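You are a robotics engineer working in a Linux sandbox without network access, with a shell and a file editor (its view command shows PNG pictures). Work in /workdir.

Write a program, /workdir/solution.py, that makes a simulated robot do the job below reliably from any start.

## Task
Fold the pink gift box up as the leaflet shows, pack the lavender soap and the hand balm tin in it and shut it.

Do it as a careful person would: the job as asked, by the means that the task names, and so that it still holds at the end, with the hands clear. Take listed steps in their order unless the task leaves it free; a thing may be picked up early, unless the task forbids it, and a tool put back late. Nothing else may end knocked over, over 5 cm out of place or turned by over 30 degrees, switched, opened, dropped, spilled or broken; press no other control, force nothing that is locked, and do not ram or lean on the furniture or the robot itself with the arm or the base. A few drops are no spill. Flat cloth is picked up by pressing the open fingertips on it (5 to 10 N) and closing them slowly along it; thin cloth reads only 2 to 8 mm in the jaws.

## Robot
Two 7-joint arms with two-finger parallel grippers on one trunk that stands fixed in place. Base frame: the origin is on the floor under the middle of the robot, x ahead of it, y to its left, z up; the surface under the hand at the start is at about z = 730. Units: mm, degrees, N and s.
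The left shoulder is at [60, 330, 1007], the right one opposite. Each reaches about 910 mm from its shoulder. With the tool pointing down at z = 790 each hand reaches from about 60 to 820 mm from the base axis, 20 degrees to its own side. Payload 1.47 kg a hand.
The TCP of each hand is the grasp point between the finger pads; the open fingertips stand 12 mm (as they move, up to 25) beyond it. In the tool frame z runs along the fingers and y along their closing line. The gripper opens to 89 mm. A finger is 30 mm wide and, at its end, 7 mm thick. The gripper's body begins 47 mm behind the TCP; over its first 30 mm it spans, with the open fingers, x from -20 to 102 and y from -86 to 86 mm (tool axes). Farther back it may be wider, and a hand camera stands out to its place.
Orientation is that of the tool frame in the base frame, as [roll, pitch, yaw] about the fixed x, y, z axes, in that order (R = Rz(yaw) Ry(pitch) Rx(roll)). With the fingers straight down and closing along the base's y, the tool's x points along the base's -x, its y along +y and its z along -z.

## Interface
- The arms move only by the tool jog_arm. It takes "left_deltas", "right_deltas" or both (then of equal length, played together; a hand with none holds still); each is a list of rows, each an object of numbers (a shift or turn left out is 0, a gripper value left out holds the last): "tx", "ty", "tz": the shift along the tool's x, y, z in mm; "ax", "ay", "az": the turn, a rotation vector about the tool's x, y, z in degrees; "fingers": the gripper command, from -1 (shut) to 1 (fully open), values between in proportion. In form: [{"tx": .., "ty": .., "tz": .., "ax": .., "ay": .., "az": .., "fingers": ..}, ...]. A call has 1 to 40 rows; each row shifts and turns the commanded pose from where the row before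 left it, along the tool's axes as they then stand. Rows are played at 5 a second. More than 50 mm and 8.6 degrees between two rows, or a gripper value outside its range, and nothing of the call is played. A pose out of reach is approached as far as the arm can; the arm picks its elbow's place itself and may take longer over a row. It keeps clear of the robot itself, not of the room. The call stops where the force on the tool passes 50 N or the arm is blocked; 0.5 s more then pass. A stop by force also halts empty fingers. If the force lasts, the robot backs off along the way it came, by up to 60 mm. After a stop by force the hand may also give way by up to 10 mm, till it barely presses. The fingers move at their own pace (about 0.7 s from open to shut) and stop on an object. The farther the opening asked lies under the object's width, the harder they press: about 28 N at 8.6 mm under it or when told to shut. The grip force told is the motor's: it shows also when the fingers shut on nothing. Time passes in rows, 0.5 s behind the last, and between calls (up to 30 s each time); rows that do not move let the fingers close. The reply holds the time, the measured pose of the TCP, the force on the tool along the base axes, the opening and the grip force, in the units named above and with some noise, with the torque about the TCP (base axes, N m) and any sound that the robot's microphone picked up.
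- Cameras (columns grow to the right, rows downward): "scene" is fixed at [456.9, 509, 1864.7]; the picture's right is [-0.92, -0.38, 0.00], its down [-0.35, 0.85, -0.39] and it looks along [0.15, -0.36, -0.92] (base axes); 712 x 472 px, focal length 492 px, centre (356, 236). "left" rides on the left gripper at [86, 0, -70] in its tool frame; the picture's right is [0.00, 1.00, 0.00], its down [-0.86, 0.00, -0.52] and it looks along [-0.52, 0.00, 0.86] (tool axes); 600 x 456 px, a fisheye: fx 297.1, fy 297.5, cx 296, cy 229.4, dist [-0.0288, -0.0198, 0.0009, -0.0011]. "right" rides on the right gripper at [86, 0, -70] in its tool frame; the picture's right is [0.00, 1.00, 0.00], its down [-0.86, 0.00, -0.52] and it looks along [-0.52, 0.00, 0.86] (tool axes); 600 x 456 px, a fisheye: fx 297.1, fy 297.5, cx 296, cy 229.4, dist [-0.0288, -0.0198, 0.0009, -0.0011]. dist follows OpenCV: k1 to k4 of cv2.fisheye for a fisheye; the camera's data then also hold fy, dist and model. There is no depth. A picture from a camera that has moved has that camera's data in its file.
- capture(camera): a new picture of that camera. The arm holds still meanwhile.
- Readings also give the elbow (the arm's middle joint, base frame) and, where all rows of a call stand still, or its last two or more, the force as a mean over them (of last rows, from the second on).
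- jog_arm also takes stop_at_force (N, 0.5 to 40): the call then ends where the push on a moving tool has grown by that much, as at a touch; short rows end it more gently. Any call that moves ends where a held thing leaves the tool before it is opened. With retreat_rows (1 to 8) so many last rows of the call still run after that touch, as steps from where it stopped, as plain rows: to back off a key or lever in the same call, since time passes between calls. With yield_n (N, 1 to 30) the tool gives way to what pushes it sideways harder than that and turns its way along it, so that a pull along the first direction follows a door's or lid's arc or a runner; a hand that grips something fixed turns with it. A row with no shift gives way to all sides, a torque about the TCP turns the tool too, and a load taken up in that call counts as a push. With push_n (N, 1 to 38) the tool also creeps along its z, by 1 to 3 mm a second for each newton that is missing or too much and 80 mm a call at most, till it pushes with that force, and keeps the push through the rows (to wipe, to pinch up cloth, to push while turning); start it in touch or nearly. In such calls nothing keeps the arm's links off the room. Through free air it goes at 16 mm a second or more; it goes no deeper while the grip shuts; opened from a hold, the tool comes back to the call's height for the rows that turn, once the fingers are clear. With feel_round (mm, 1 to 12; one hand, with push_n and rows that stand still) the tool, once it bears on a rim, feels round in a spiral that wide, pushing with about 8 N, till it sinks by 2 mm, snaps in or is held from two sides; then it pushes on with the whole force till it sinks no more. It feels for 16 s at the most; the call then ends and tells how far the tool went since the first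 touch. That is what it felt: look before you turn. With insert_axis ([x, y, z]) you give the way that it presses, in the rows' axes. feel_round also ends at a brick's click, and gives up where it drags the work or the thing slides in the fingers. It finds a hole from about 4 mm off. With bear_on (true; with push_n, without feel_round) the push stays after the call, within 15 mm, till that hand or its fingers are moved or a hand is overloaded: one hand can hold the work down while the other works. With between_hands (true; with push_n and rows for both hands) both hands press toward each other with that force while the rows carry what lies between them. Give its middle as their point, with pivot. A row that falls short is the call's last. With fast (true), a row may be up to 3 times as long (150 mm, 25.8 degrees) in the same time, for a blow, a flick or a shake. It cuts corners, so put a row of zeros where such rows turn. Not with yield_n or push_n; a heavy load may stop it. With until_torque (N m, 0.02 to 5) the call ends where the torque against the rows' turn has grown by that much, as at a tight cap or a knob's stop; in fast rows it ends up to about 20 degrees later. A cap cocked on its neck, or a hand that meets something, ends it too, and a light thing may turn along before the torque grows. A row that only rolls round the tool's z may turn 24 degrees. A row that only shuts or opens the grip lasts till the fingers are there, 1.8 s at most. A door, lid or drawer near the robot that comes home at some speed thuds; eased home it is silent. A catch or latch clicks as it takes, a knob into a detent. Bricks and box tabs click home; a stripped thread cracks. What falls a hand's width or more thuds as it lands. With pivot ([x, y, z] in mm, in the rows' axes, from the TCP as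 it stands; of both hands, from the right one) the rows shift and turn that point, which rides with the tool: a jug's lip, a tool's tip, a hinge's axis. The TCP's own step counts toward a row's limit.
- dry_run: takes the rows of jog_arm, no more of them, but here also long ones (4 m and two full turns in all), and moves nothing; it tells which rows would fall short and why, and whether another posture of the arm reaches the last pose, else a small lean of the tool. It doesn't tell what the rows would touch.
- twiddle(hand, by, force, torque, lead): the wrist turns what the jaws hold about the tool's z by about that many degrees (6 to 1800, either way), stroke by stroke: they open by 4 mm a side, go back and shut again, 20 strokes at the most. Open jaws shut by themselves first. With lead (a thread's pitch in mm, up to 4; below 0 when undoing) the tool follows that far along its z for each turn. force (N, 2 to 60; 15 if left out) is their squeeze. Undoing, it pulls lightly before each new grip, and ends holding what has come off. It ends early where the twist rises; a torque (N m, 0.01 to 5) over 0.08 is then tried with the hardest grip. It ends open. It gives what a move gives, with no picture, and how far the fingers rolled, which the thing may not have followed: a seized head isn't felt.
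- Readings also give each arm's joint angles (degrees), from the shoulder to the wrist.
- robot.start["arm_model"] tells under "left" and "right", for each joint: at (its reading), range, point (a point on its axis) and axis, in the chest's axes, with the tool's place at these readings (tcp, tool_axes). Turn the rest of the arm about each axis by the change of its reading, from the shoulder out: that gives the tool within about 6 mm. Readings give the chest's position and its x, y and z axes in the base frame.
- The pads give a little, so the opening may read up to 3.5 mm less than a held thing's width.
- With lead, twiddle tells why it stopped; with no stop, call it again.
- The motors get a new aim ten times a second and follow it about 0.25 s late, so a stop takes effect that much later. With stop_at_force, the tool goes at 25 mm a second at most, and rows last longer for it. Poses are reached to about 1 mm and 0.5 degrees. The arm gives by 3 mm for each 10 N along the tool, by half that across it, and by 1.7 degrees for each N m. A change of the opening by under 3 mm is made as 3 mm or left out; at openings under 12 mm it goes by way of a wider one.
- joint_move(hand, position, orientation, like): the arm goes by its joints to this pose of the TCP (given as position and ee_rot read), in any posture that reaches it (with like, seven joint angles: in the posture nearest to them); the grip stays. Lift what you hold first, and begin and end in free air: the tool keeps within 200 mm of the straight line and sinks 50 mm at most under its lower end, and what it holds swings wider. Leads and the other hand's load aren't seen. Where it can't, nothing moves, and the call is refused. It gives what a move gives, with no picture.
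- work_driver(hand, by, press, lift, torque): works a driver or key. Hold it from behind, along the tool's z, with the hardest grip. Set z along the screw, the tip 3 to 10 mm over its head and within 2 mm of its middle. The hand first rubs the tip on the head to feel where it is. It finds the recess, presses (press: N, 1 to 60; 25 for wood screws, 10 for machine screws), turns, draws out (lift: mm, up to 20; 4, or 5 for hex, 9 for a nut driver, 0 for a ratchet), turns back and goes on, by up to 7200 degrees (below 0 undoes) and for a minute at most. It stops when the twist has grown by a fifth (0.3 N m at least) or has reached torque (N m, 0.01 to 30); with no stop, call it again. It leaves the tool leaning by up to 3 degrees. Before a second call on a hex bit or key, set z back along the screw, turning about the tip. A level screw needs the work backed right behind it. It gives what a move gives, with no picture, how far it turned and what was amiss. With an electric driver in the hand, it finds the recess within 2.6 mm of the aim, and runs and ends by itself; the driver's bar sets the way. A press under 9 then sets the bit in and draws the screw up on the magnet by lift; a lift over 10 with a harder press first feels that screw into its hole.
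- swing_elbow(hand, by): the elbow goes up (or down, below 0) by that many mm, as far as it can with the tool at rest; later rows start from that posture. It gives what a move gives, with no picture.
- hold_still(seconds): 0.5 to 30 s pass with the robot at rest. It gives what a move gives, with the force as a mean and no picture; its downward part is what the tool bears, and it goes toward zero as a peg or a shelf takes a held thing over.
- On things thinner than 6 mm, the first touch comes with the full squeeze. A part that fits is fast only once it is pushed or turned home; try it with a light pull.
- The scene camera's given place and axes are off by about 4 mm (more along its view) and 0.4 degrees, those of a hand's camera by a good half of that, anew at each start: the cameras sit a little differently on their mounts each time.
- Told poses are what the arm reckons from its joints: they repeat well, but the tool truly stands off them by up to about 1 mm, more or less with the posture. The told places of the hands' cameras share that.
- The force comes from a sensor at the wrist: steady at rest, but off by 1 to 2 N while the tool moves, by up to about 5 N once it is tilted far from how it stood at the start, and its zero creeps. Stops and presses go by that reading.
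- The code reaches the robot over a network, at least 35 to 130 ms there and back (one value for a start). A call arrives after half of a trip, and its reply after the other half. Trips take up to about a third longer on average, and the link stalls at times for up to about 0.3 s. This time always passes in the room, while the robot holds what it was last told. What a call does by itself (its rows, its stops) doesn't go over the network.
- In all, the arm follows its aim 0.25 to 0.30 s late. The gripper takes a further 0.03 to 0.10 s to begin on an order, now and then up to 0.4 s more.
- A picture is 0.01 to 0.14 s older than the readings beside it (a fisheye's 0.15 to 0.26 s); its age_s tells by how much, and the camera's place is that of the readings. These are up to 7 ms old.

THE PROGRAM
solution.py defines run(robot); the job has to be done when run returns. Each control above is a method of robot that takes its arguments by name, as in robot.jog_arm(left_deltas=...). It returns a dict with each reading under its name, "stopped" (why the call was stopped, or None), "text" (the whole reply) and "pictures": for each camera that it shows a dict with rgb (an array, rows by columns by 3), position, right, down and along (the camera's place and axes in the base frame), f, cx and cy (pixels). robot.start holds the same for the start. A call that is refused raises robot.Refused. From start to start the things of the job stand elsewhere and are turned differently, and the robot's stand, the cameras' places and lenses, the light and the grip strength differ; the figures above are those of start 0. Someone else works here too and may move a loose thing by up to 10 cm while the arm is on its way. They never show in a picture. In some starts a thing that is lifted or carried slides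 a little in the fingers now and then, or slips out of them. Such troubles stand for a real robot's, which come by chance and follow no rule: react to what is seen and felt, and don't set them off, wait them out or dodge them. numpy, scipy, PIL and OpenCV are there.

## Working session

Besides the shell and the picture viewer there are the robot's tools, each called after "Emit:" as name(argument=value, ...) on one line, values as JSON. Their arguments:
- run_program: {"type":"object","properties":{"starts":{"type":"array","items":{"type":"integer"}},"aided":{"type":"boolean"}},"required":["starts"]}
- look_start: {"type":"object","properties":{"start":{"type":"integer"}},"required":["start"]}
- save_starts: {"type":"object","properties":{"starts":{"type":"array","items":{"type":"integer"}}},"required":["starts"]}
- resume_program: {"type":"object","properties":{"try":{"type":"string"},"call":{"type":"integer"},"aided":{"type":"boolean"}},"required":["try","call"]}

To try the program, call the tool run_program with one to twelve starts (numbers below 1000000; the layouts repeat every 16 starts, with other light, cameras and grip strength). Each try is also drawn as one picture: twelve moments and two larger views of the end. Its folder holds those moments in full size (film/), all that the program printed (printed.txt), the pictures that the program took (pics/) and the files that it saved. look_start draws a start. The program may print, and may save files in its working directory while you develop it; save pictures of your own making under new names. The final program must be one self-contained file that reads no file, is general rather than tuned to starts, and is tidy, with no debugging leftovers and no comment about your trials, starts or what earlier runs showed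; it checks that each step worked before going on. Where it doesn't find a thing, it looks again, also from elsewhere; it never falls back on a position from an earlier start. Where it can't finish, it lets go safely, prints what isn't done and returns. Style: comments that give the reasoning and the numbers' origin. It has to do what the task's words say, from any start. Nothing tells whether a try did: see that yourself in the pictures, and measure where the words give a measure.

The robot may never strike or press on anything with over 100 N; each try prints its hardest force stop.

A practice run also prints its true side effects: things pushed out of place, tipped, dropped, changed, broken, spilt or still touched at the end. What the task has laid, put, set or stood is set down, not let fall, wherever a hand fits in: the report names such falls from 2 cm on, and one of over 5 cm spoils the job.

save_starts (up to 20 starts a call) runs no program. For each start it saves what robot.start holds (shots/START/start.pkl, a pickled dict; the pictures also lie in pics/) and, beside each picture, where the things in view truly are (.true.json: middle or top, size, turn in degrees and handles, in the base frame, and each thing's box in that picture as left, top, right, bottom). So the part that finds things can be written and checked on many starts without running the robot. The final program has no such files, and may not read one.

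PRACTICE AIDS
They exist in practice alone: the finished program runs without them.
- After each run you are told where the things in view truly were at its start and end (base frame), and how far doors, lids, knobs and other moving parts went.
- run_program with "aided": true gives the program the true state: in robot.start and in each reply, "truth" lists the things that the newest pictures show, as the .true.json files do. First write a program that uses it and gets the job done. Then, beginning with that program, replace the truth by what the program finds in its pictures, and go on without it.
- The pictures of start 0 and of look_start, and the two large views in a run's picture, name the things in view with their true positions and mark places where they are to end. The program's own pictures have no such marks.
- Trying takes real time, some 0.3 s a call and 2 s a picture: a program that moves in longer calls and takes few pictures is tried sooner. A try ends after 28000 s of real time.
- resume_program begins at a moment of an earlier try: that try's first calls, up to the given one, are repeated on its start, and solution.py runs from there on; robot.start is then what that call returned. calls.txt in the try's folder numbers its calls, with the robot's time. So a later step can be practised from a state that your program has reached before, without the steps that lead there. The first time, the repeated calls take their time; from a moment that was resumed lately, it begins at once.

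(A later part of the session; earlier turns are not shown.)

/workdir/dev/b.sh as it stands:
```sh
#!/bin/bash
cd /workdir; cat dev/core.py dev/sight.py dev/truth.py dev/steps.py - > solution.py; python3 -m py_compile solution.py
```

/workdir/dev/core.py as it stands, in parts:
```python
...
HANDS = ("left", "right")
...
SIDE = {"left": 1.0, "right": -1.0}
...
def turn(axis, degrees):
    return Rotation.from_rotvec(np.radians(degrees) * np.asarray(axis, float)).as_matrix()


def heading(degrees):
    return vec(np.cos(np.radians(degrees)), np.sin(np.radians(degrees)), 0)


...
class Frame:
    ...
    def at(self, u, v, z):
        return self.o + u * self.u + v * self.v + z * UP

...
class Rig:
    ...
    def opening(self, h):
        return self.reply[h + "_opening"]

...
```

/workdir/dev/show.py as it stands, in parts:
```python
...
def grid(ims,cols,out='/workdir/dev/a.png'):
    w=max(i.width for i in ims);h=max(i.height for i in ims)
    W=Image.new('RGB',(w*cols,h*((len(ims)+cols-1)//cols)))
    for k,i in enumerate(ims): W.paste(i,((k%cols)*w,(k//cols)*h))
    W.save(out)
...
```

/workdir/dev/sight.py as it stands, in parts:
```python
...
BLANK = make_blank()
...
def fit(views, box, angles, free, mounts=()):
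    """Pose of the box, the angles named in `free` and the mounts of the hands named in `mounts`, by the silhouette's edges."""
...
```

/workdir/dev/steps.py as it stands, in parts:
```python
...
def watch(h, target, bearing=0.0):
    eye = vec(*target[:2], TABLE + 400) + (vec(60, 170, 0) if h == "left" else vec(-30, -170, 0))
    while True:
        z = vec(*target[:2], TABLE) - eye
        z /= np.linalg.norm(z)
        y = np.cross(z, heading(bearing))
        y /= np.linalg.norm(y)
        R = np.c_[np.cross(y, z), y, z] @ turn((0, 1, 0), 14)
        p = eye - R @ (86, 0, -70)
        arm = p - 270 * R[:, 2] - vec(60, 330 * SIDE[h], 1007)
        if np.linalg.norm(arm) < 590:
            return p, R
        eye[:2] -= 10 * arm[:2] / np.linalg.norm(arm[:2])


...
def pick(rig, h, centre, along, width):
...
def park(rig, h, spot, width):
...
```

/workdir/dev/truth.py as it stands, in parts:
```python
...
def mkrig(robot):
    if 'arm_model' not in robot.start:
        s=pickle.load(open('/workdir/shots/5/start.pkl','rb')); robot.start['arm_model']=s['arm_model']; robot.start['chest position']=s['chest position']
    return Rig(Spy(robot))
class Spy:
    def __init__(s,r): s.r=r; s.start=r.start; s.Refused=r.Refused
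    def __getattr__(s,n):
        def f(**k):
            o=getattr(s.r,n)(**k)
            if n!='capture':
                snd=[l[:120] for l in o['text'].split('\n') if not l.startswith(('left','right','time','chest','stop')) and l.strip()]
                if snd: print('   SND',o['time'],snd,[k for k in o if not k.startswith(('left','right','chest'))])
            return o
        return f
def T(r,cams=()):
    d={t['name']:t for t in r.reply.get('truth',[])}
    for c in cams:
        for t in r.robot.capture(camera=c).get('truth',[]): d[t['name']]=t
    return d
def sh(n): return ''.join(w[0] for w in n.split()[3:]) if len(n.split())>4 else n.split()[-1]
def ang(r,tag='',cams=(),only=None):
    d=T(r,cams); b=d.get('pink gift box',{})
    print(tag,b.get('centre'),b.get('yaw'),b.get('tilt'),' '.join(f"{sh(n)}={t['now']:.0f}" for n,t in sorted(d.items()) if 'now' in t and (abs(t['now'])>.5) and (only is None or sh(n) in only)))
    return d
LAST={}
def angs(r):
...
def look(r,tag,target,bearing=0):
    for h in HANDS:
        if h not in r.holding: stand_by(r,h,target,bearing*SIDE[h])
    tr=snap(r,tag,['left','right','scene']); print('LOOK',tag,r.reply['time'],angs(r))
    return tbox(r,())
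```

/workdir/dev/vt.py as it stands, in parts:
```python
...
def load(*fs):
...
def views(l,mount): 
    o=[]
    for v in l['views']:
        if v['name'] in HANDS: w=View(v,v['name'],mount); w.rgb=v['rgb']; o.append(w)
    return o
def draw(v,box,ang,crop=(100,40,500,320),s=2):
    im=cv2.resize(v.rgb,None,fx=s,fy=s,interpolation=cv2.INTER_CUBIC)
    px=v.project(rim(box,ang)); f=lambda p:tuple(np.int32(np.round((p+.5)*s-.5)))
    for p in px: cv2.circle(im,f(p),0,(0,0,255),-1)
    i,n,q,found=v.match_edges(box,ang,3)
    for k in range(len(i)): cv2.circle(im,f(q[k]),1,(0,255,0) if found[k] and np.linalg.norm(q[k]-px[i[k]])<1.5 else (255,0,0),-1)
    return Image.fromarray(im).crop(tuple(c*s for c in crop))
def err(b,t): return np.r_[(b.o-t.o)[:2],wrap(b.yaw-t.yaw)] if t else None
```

```bash
cd /workdir; cat dev/vt.py; cat dev/t.py; cat dev/show.py
```

```text
import pickle,sys,time
exec(open('/workdir/dev/core.py').read()+open('/workdir/dev/sight.py').read())
np.set_printoptions(precision=2,suppress=True,linewidth=200)
sys.path.insert(0,'/workdir/dev')
from show import grid,Image
NM={'front wall':'front','back wall':'back','lid':'lid','tuck flap':'tuck'}
for s,n in ((1,'left'),(-1,'right')):
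    for a,b in (('front ear','front ear'),('back ear','back ear'),('lid wing','wing'),('outer wall','outer'),('wall top','top'),('inner wall','inner')): NM[f'{n} {a}']=(b,s)
def load(*fs):
    L=[]
    for f in fs:
        ang={k:0.0 for k in list(BLANK)[1:]} if not L else ang
        for l in pickle.load(open(f,'rb')):
            for n,t in l['truth'].items():
                if 'now' in t: ang[NM[n[14:]]]=t['now']
            l['angles']=dict(ang); l['box']=tb(l['truth']); L.append(l)
    return L
def tb(d):
    if 'pink gift box' not in d: return None
    b=d['pink gift box']; y=np.radians(b['yaw']+90)
    ref={'back wall':(51,0),'front wall':(-51,0),'left outer wall':(0,85.8),'right outer wall':(0,-85.8)}
    A=[(0,0)];Q=[b['centre'][:2]]
    for n,p in ref.items():
        if 'pink gift box '+n in d: A.append(p);Q.append(d['pink gift box '+n]['pivot'][:2])
    A=np.array(A,float)@[1,1j];Q=np.array(Q)@[1,1j]
    k=np.sum((Q-Q.mean())*np.conj(A-A.mean()))+15000*np.exp(1j*y); k/=abs(k); c=Q.mean()-k*A.mean()
    return Frame(c.real,c.imag,np.degrees(np.angle(k)))
def views(l,mount): 
    o=[]
    for v in l['views']:
        if v['name'] in HANDS: w=View(v,v['name'],mount); w.rgb=v['rgb']; o.append(w)
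    return o
def draw(v,box,ang,crop=(100,40,500,320),s=2):
    im=cv2.resize(v.rgb,None,fx=s,fy=s,interpolation=cv2.INTER_CUBIC)
    px=v.project(rim(box,ang)); f=lambda p:tuple(np.int32(np.round((p+.5)*s-.5)))
    for p in px: cv2.circle(im,f(p),0,(0,0,255),-1)
    i,n,q,found=v.match_edges(box,ang,3)
    for k in range(len(i)): cv2.circle(im,f(q[k]),1,(0,255,0) if found[k] and np.linalg.norm(q[k]-px[i[k]])<1.5 else (255,0,0),-1)
    return Image.fromarray(im).crop(tuple(c*s for c in crop))
def err(b,t): return np.r_[(b.o-t.o)[:2],wrap(b.yaw-t.yaw)] if t else None
exec(open('/workdir/dev/vt.py').read())
L=load('dev/looks0a.pkl')
mount={h:np.zeros(6) for h in HANDS}
V=[v for l in L[:3] for v in views(l,mount)]; A=L[0]['angles']; T=L[0]['box']
t=time.time(); b=search(V[:2],A,np.arange(400,720,16),np.arange(-240,241,16),np.arange(-180,180,10)); print(err(b,T),time.time()-t)
b=search(V[:2],A,b.o[0]+np.arange(-16,17,4),b.o[1]+np.arange(-16,17,4),b.yaw+np.arange(-8,9,2)); print(err(b,T),time.time()-t)
for v in V:
    f,_,q=fit([v],b,A,[]); print(v.hand,err(f,T),q)
t=time.time(); b,_,q=fit(V,b,A,[],HANDS); print(err(b,T),q,mount,time.time()-t)
for v in V:
    f,_,q=fit([v],b,A,[]); print(v.hand,err(f,T),q)
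pickle.dump(mount,open('dev/mount0.pkl','wb'))
l=L[9]; V=views(l,mount); b,_,q=fit(V,l['box'],A,[]); print(err(b,l['box']),q)
S=3;u,v=np.meshgrid(np.arange(-125,285,1/S),np.arange(-20,225,1/S)); acc=0
for w,s in zip(V,(1,-1)):
    px=w.project(b.o+u[...,None]*b.u+s*v[...,None]*b.v+.8*UP).astype(np.float32)
    acc=acc+cv2.remap(w.rgb,px[...,0],px[...,1],cv2.INTER_CUBIC)/2
im=np.uint8(acc)
for n,p in BLANK.items(): cv2.polylines(im,[np.int32((np.array(p[2])+(125,20))*S)],True,(0,0,255),1)
Image.fromarray(im).save('dev/a.png')
import pickle,sys,numpy as np
from PIL import Image,ImageDraw
def grid(ims,cols,out='/workdir/dev/a.png'):
    w=max(i.width for i in ims);h=max(i.height for i in ims)
    W=Image.new('RGB',(w*cols,h*((len(ims)+cols-1)//cols)))
    for k,i in enumerate(ims): W.paste(i,((k%cols)*w,(k//cols)*h))
    W.save(out)
if __name__=='__main__':
    L=[l for f in sys.argv[1].split(',') for l in pickle.load(open(f,'rb'))]
    print([(i,l['tag']) for i,l in enumerate(L)])
    ims=[]
    for k in sys.argv[2].split(','):
        l=L[int(k[:-1])]; v=[v for v in l['views'] if v['name'][0]==k[-1]][0]
        im=Image.fromarray(v['rgb']); ImageDraw.Draw(im).text((4,4),k+l['tag'],fill=(0,255,255)); ims.append(im.crop((50,0,550,380)))
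    grid(ims,int(sys.argv[3]))
```

View /workdir/dev/a.png

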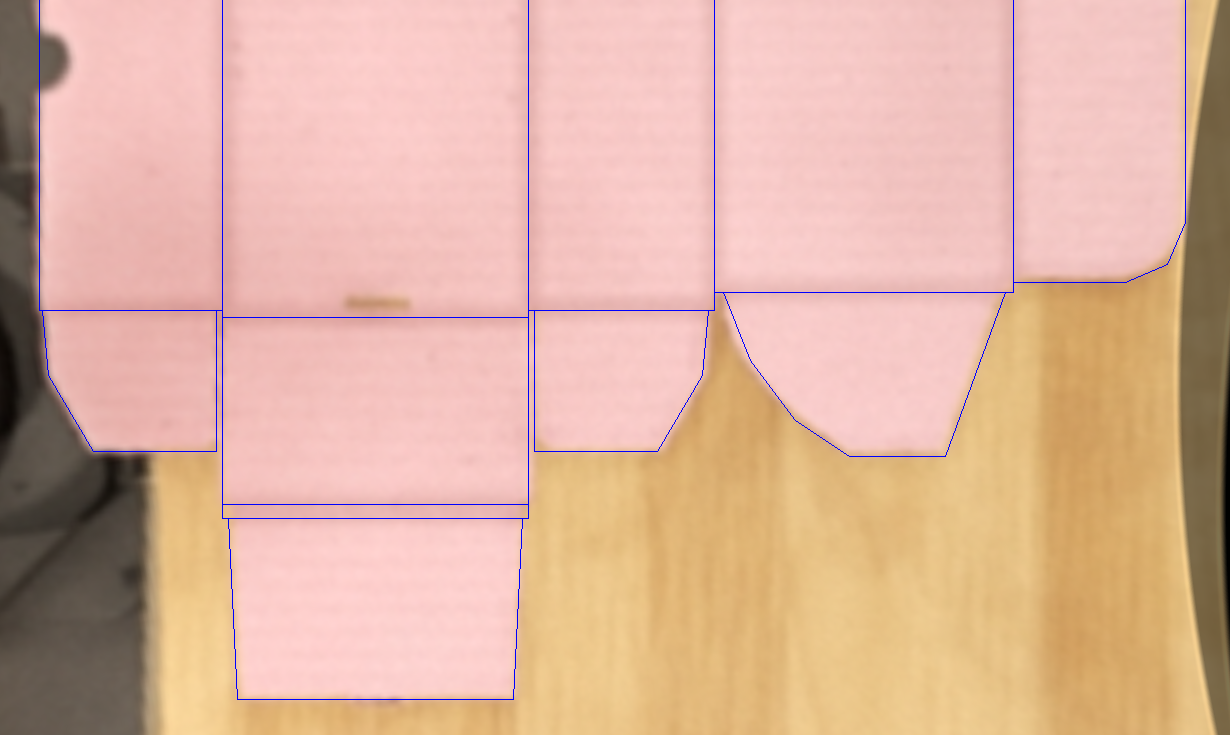

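```bash
cd /workdir
cat > dev/t.py <<'E'
exec(open('/workdir/dev/vt.py').read())
L=load('dev/looks0a.pkl','dev/looks0b.pkl')
mount=pickle.load(open('dev/mount0.pkl','rb'))
ims=[]
for i in (9,10,11,12,13,14,20,21,22,23,24,25,26,29,32,33,34,35,36):
    l=L[i]; V=views(l,mount); A=l['angles']; T=l['box']
    free=[k for k in A if abs(A[k])>1]
    b0=Frame(T.o[0]+3,T.o[1]-3,T.yaw+1.5)
    b,a,q=fit(V,b0,A,free)
    print(i,l['tag'],err(b,T),round(q,2),' '.join(f"{k if isinstance(k,str) else k[0].replace(' ','')+'+-'[k[1]<0]}:{A[k]:.0f}{a[k]-A[k]:+.0f}" for k in free))
    if i in (10,12,21,22,25,35): ims+= [draw(v,b,a,(130,20,470,280),2) for v in V[:1]]
grid(ims,2)
E
python3 dev/t.py
```

```text
9 flat [-0.32 -0.07  0.14] 0.94 
10 front [ 0.18 -0.02  0.24] 0.94 front:89-0 frontear+:-13+1 frontear-:-13+1
11 turned [ 0.02 -0.24 -0.22] 0.93 front:89-2 frontear+:-13+1 frontear-:-13+1
12 back [ 0.21 -0.48  0.18] 0.94 front:89-5 back:88+0 tuck:1-0 frontear+:-13-0 backear+:-9-0 frontear-:-13+1 backear-:-9-1
13 held [0.43 1.02 0.1 ] 0.77 front:88-1 back:87+0 tuck:1-0 frontear+:-13-3 backear+:-9-1 frontear-:-13-1 backear-:-9+0
14 ears1 [ 0.08 -0.74 -0.1 ] 0.95 front:88-0 back:88+0 tuck:1-0 frontear+:-13-0 backear+:-9-0 wing+:-1+0 frontear-:86-1 backear-:2-1
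20 ears1 [-0.16 -0.01 -0.05] 0.93 front:88-1 back:86+0 tuck:1-0 frontear+:-13-0 backear+:-9-0 frontear-:86-0 backear-:87-0
21 held [ 0.14 -0.54 -0.03] 0.72 front:88-0 back:86+0 tuck:1-0 frontear+:-13-0 backear+:-9+0 frontear-:86+0 backear-:87+3
22 ears2 [-0.14 -0.8   0.06] 0.72 front:88-0 back:87+0 tuck:1-2 frontear+:84-0 backear+:88+1 frontear-:86+0 backear-:87+3
23 side1 [-0.16 -0.5  -0.04] 0.88 front:88-1 back:87+0 tuck:1+0 frontear+:89+0 backear+:89+0 wing+:1+1 outer+:90+0 top+:84-0 inner+:95+0 frontear-:85-1 backear-:87-0
24 held [ 0.04  0.14 -0.01] 0.83 front:88-1 back:87+1 tuck:1-1 frontear+:89+0 backear+:89+0 wing+:1+0 outer+:90-0 top+:84-0 inner+:95+0 frontear-:85+0 backear-:87+1
25 side2 [ 2.21 -0.48 -0.26] 0.91 front:88+1 back:87-1 tuck:1+1 frontear+:89-0 backear+:89+0 wing+:1+0 outer+:90+0 top+:85-0 inner+:94+0 frontear-:85-1 backear-:89+0 outer-:90-1 top-:82+0 inner-:97+0
26 rigid [ 0.68 -0.6  -0.14] 0.95 front:89-1 back:89-0 tuck:1+0 frontear+:89-0 backear+:89+0 wing+:1+1 outer+:90+1 top+:88-0 inner+:91+0 frontear-:89+0 backear-:89+0 outer-:90-1 top-:88+0 inner-:92+0
29 rigid [ 2.1  -1.6  -0.23] 0.96 front:89+0 back:89-0 tuck:1+0 frontear+:89+0 backear+:89+0 wing+:1+1 outer+:90-0 top+:88+0 inner+:91+0 frontear-:89+0 backear-:89+0 outer-:90-2 top-:88+0 inner-:92+0
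32 packed [ 1.32 -0.62 -0.15] 0.96 front:89+0 back:89-0 tuck:1+1 frontear+:89-0 backear+:89+0 wing+:1+1 outer+:90+1 top+:88+0 inner+:91+0 frontear-:89+0 backear-:89+0 outer-:90-1 top-:88+0 inner-:92+0
33 held [ 0.71  0.46 -0.04] 0.79 front:90-1 back:89+1 tuck:1-1 frontear+:89+0 backear+:89+0 wing+:1-0 outer+:90-0 top+:88+0 inner+:91+0 frontear-:89-0 backear-:89+0 outer-:90+2 top-:88-0 inner-:92+0
34 wing1 [ 0.96 -0.33 -0.07] 0.96 front:90-0 back:90-1 tuck:62+1 frontear+:90+0 backear+:89+0 wing+:1+2 outer+:90+0 top+:88-0 inner+:91+0 frontear-:90-0 backear-:90+0 wing-:90-0 outer-:90-1 top-:88+0 inner-:92+0
35 wing2 [ 0.66 -0.19 -0.1 ] 0.97 front:90-1 back:89-2 lid:-1+2 tuck:62+0 frontear+:90+0 backear+:89+0 wing+:88+3 outer+:90-0 top+:88-0 inner+:91+0 frontear-:90+0 backear-:90+0 wing-:89-0 outer-:90-2 top-:88+0 inner-:92+0
36 shut [-0.58 -0.68 -0.39] 0.97 front:89-1 back:91-1 lid:91-0 tuck:89+0 frontear+:90+0 backear+:89+0 wing+:89+0 outer+:90+0 top+:88+0 inner+:91+0 frontear-:90+0 backear-:90+0 wing-:89+0 outer-:90-1 top-:88+0 inner-:92+0
```

View /workdir/dev/a.png

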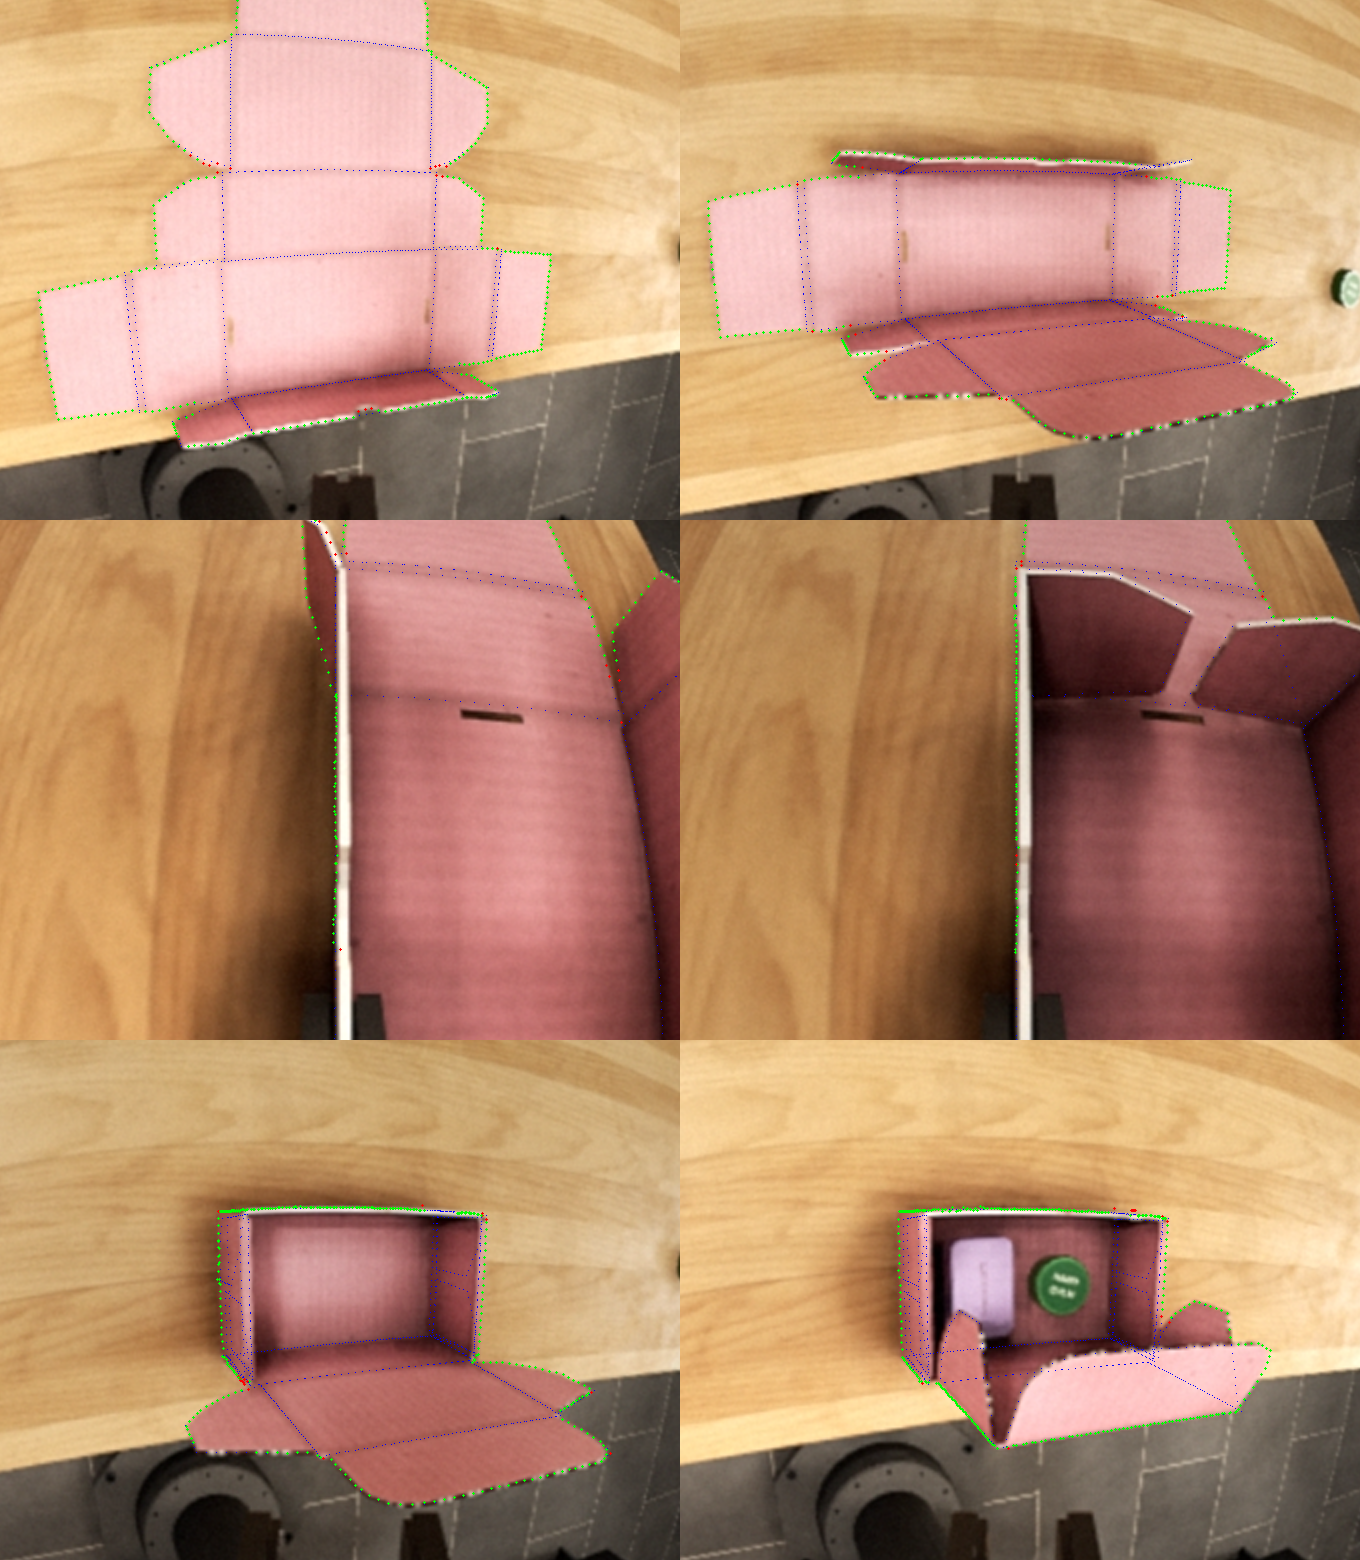

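```bash
cd /workdir; cat > dev/show.py <<'E'
import pickle,sys,numpy as np
from PIL import Image,ImageDraw
def grid(ims,cols,out='/workdir/dev/a.png'):
    w=max(i.width for i in ims);h=max(i.height for i in ims)
    W=Image.new('RGB',(w*cols,h*((len(ims)+cols-1)//cols)))
    for k,i in enumerate(ims): W.paste(i,((k%cols)*w,(k//cols)*h))
    W.save(out)
if __name__=='__main__':
    L=[l for f in sys.argv[1].split(',') for l in pickle.load(open(f,'rb'))]
    if len(sys.argv)>4: print([(i,l['tag']) for i,l in enumerate(L)])
    ims=[]
    for k in sys.argv[2].split(','):
        l=L[int(k[:-1])]; v=[v for v in l['views'] if v['name'][0]==k[-1]][0]
        im=Image.fromarray(v['rgb']); ImageDraw.Draw(im).text((4,4),k+l['tag'],fill=(0,255,255)); ims.append(im.crop((0,0,600,400)))
    grid(ims,int(sys.argv[3]))
E
python3 dev/show.py dev/looks0a.pkl,dev/looks0b.pkl 0l,0r,3l,5r,4l,6r 2; python3 -c "
import json
for s in (0,1,2,3):
    d=json.load(open(f'shots/{s}/pics/000_scene.true.json'))
    print([ (t['name'],t.get('centre'),t.get('size'),t.get('yaw')) for t in d['things'] if 'now' not in t])
"
```

```text
[('pink gift box', [594.0, 81.0, 731.0], [171.0, 102.0, 2.0], -114.0), ('lavender soap', [651.0, 395.0, 739.0], [72.0, 46.0, 19.0], -95.0), ('pink gift box inside', None, [132.0, 76.0], -114.0), ('hand balm tin', [649.0, -275.0, 739.0], [45.0, 45.0, 18.0], -105.0)]
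[('pink gift box', [563.0, 119.0, 731.0], [171.0, 102.0, 2.0], -47.0), ('lavender soap', [601.0, 386.0, 739.0], [72.0, 46.0, 19.0], 116.0), ('pink gift box inside', None, [132.0, 76.0], -47.0), ('hand balm tin', [569.0, -231.0, 739.0], [45.0, 45.0, 18.0], -98.0)]
[('pink gift box', [557.0, -32.0, 731.0], [171.0, 102.0, 2.0], -37.0), ('lavender soap', [524.0, 265.0, 739.0], [72.0, 46.0, 19.0], 82.0), ('pink gift box inside', None, [132.0, 76.0], -37.0), ('hand balm tin', [531.0, -282.0, 739.0], [45.0, 45.0, 18.0], -87.0)]
[('pink gift box', [559.0, 38.0, 731.0], [171.0, 102.0, 2.0], -56.0), ('lavender soap', [585.0, 292.0, 739.0], [72.0, 46.0, 19.0], 168.0), ('pink gift box inside', None, [132.0, 76.0], -56.0), ('hand balm tin', [622.0, -317.0, 739.0], [45.0, 45.0, 18.0], -83.0)]
```

View /workdir/dev/a.png

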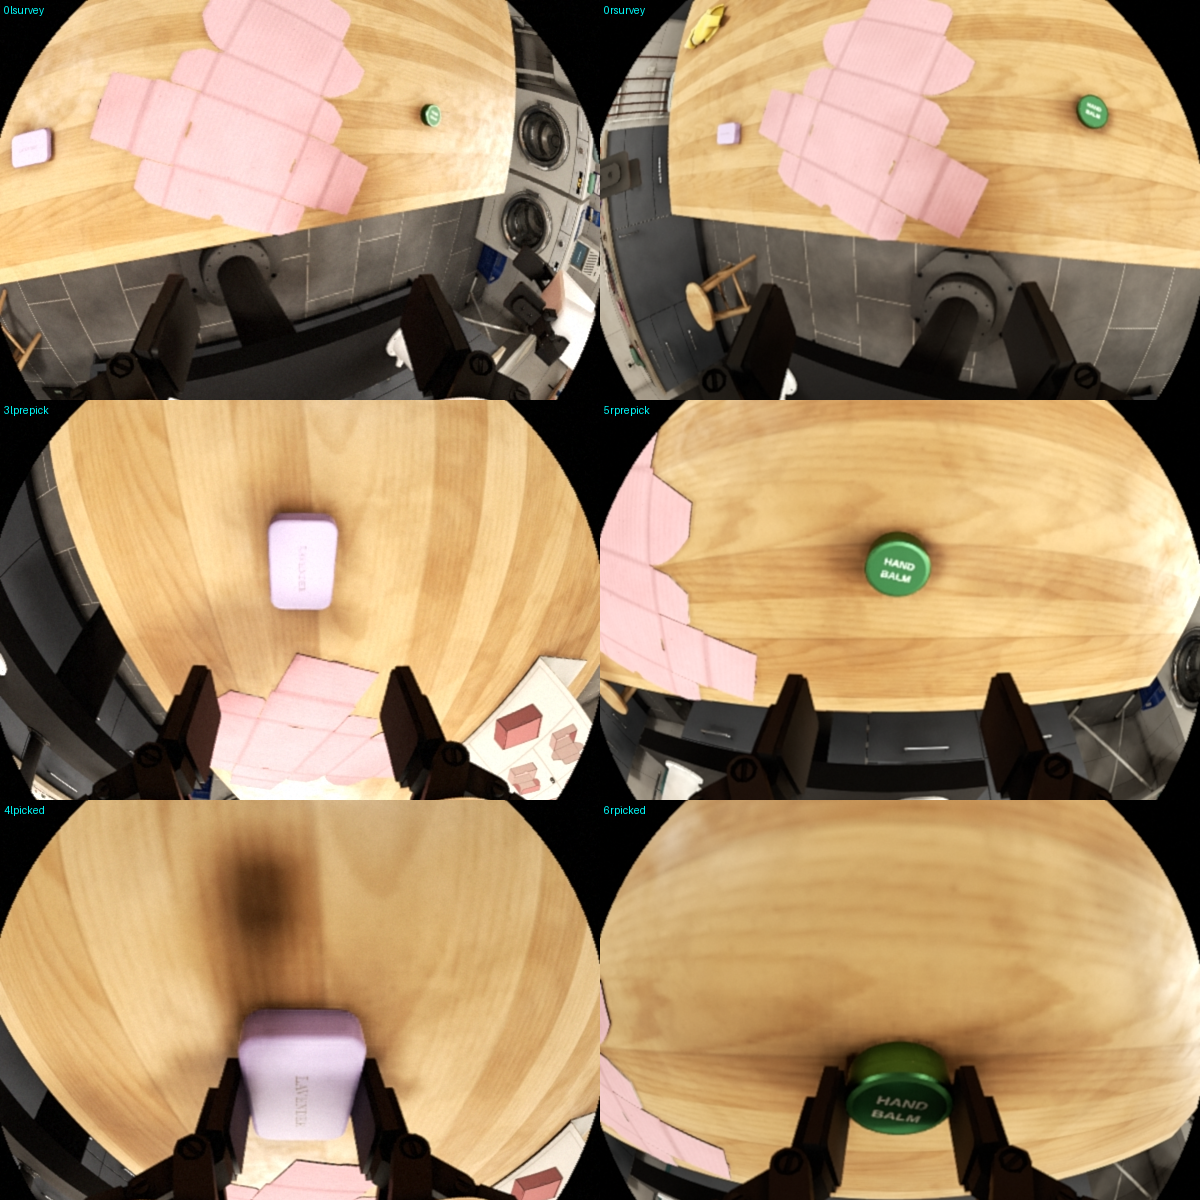

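```bash
cd /workdir; cat > dev/t2.py <<'E'
exec(open('/workdir/dev/vt.py').read())
from PIL import ImageDraw
ims=[]
for s in range(16):
    st=pickle.load(open(f'shots/{s}/start.pkl','rb')); p=st['pictures']['scene']
    S=0.3;x,y=np.meshgrid(np.arange(1100,250,-1/S),np.arange(700,-700,-1/S),indexing='ij')
    P=np.stack([x,y,0*x+730],-1)-p['position']; c=P@np.array([p['right'],p['down'],p['along']]).T
    px=np.float32(c[...,:2]/c[...,2:]*p['f']+(p['cx'],p['cy']))
    im=Image.fromarray(cv2.remap(p['rgb'],px[...,0],px[...,1],cv2.INTER_CUBIC)); d=ImageDraw.Draw(im); d.text((3,3),str(s),fill=(0,255,255))
    for xx in (400,600,800):
        for yy in (-450,0,450): d.ellipse(((700-yy)*S-1,(1100-xx)*S-1,(700-yy)*S+1,(1100-xx)*S+1),fill=(0,0,255))
    ims.append(im)
grid(ims,4)
E
python3 dev/t2.py
```

```text
(no output)
```

View /workdir/dev/a.png

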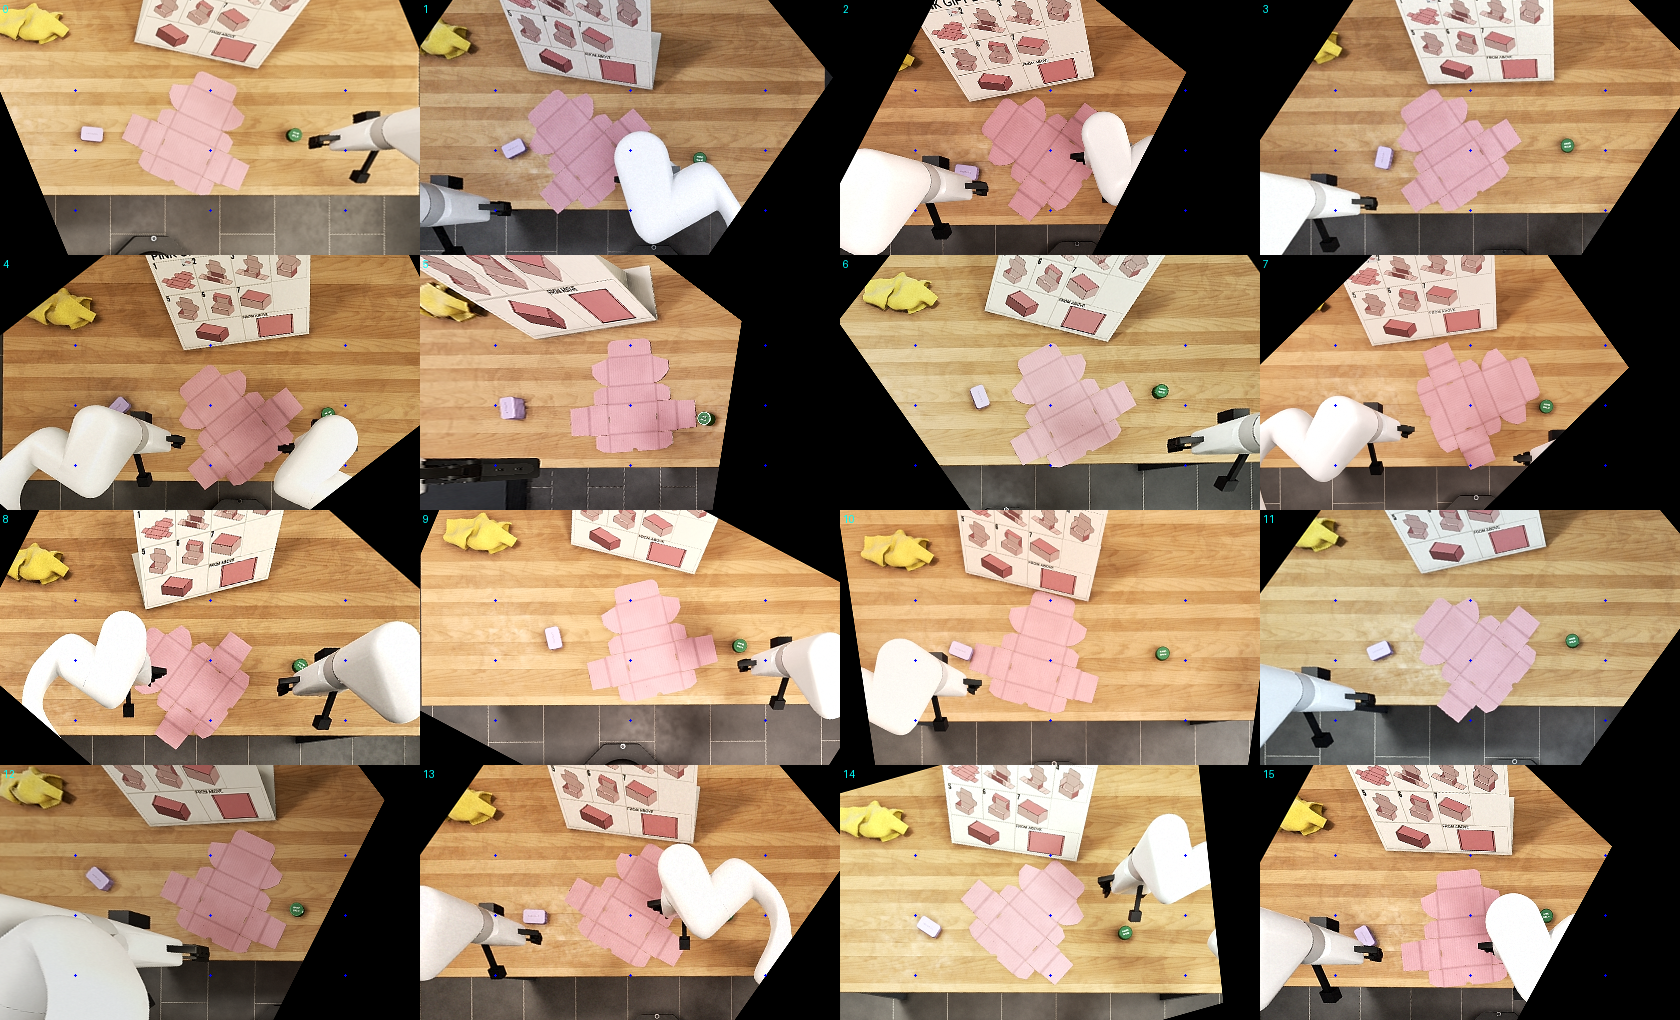

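```bash
cd /workdir; python3 - <<'E'
import re
s=open('dev/truth.py').read()
a=s.index('class Spy'); b=s.index('def T(')
s=s[:a]+'''class Spy:
    def __init__(s,r): s.r=r; s.start=r.start; s.Refused=r.Refused; s.pos={}; s.last=r.start; s.n=0; s.log=open('spy.txt','w'); s.note(r.start,'start')
    def note(s,o,n):
        l=o if 'left_position' in o else s.last
        for t in o.get('truth',[]):
            if t['name'] in ('pink gift box','lavender soap','hand balm tin'):
                c=np.array(t['centre']); old=s.pos.get(t['name'])
                if old is not None and np.linalg.norm(c-old)>12:
                    d=[min(np.linalg.norm(np.array(k[h+'_position'])-old) for h in HANDS) for k in (s.last,l)]
                    if d[0]>(100 if 'box' in t['name'] else 40): print(f"  MOVED {t['name']} {old}->{c} call {s.n} {n} t={l['time']} tcp dist {d[0]:.0f}->{d[1]:.0f}")
                s.pos[t['name']]=c
        s.last=l
        print(s.n,n,l['time'],*[f"{h[0]} {np.array(l[h+'_position'])} F{np.array(l[h+'_wrist_force'])} o{l[h+'_opening']}" for h in HANDS],o.get('stopped') or '',o.get('heard') or '',
              {t['name'][:4]:(t['centre'],t.get('yaw'),t.get('tilt')) for t in o.get('truth',[]) if t['name'] in s.pos},' '.join(f"{sh(t['name'])}={t['now']:.0f}" for t in o.get('truth',[]) if 'now' in t),file=s.log,flush=True)
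    def __getattr__(s,n):
        def f(**k):
            o=getattr(s.r,n)(**k); s.n+=1; s.note(o,n)
            if o.get('heard'): print('   heard',o['time'],o['heard'])
            return o
        return f
'''+s[b:]
open('dev/truth.py','w').write(s)
s=open('dev/steps.py').read()
s=s.replace("turn((0, 1, 0), 14)","turn((0, 1, 0), 20)")
open('dev/steps.py','w').write(s)
E
cat > dev/m1.py <<'E'
def say(*a,**k): pass
def run(robot):
    r=mkrig(robot); A,B='left','right'
    box=look(r,'survey',(600,0))
    for b in (70,-70): look(r,'cal',box.at(60,0,0),b)
    for h,n,w in ((A,'lavender soap',46),(B,'hand balm tin',45)):
        t=T(r,['scene',h])[n]
        pick(r,h,t['centre'],heading((t['yaw']+90)%180-90) if h==A else X,w); print(n,r.opening(h)); park(r,h,(540,450*SIDE[h]),w)
    look(r,'parked',(500,0))
E
dev/b.sh < dev/m1.py
```

```text
(no output)
```

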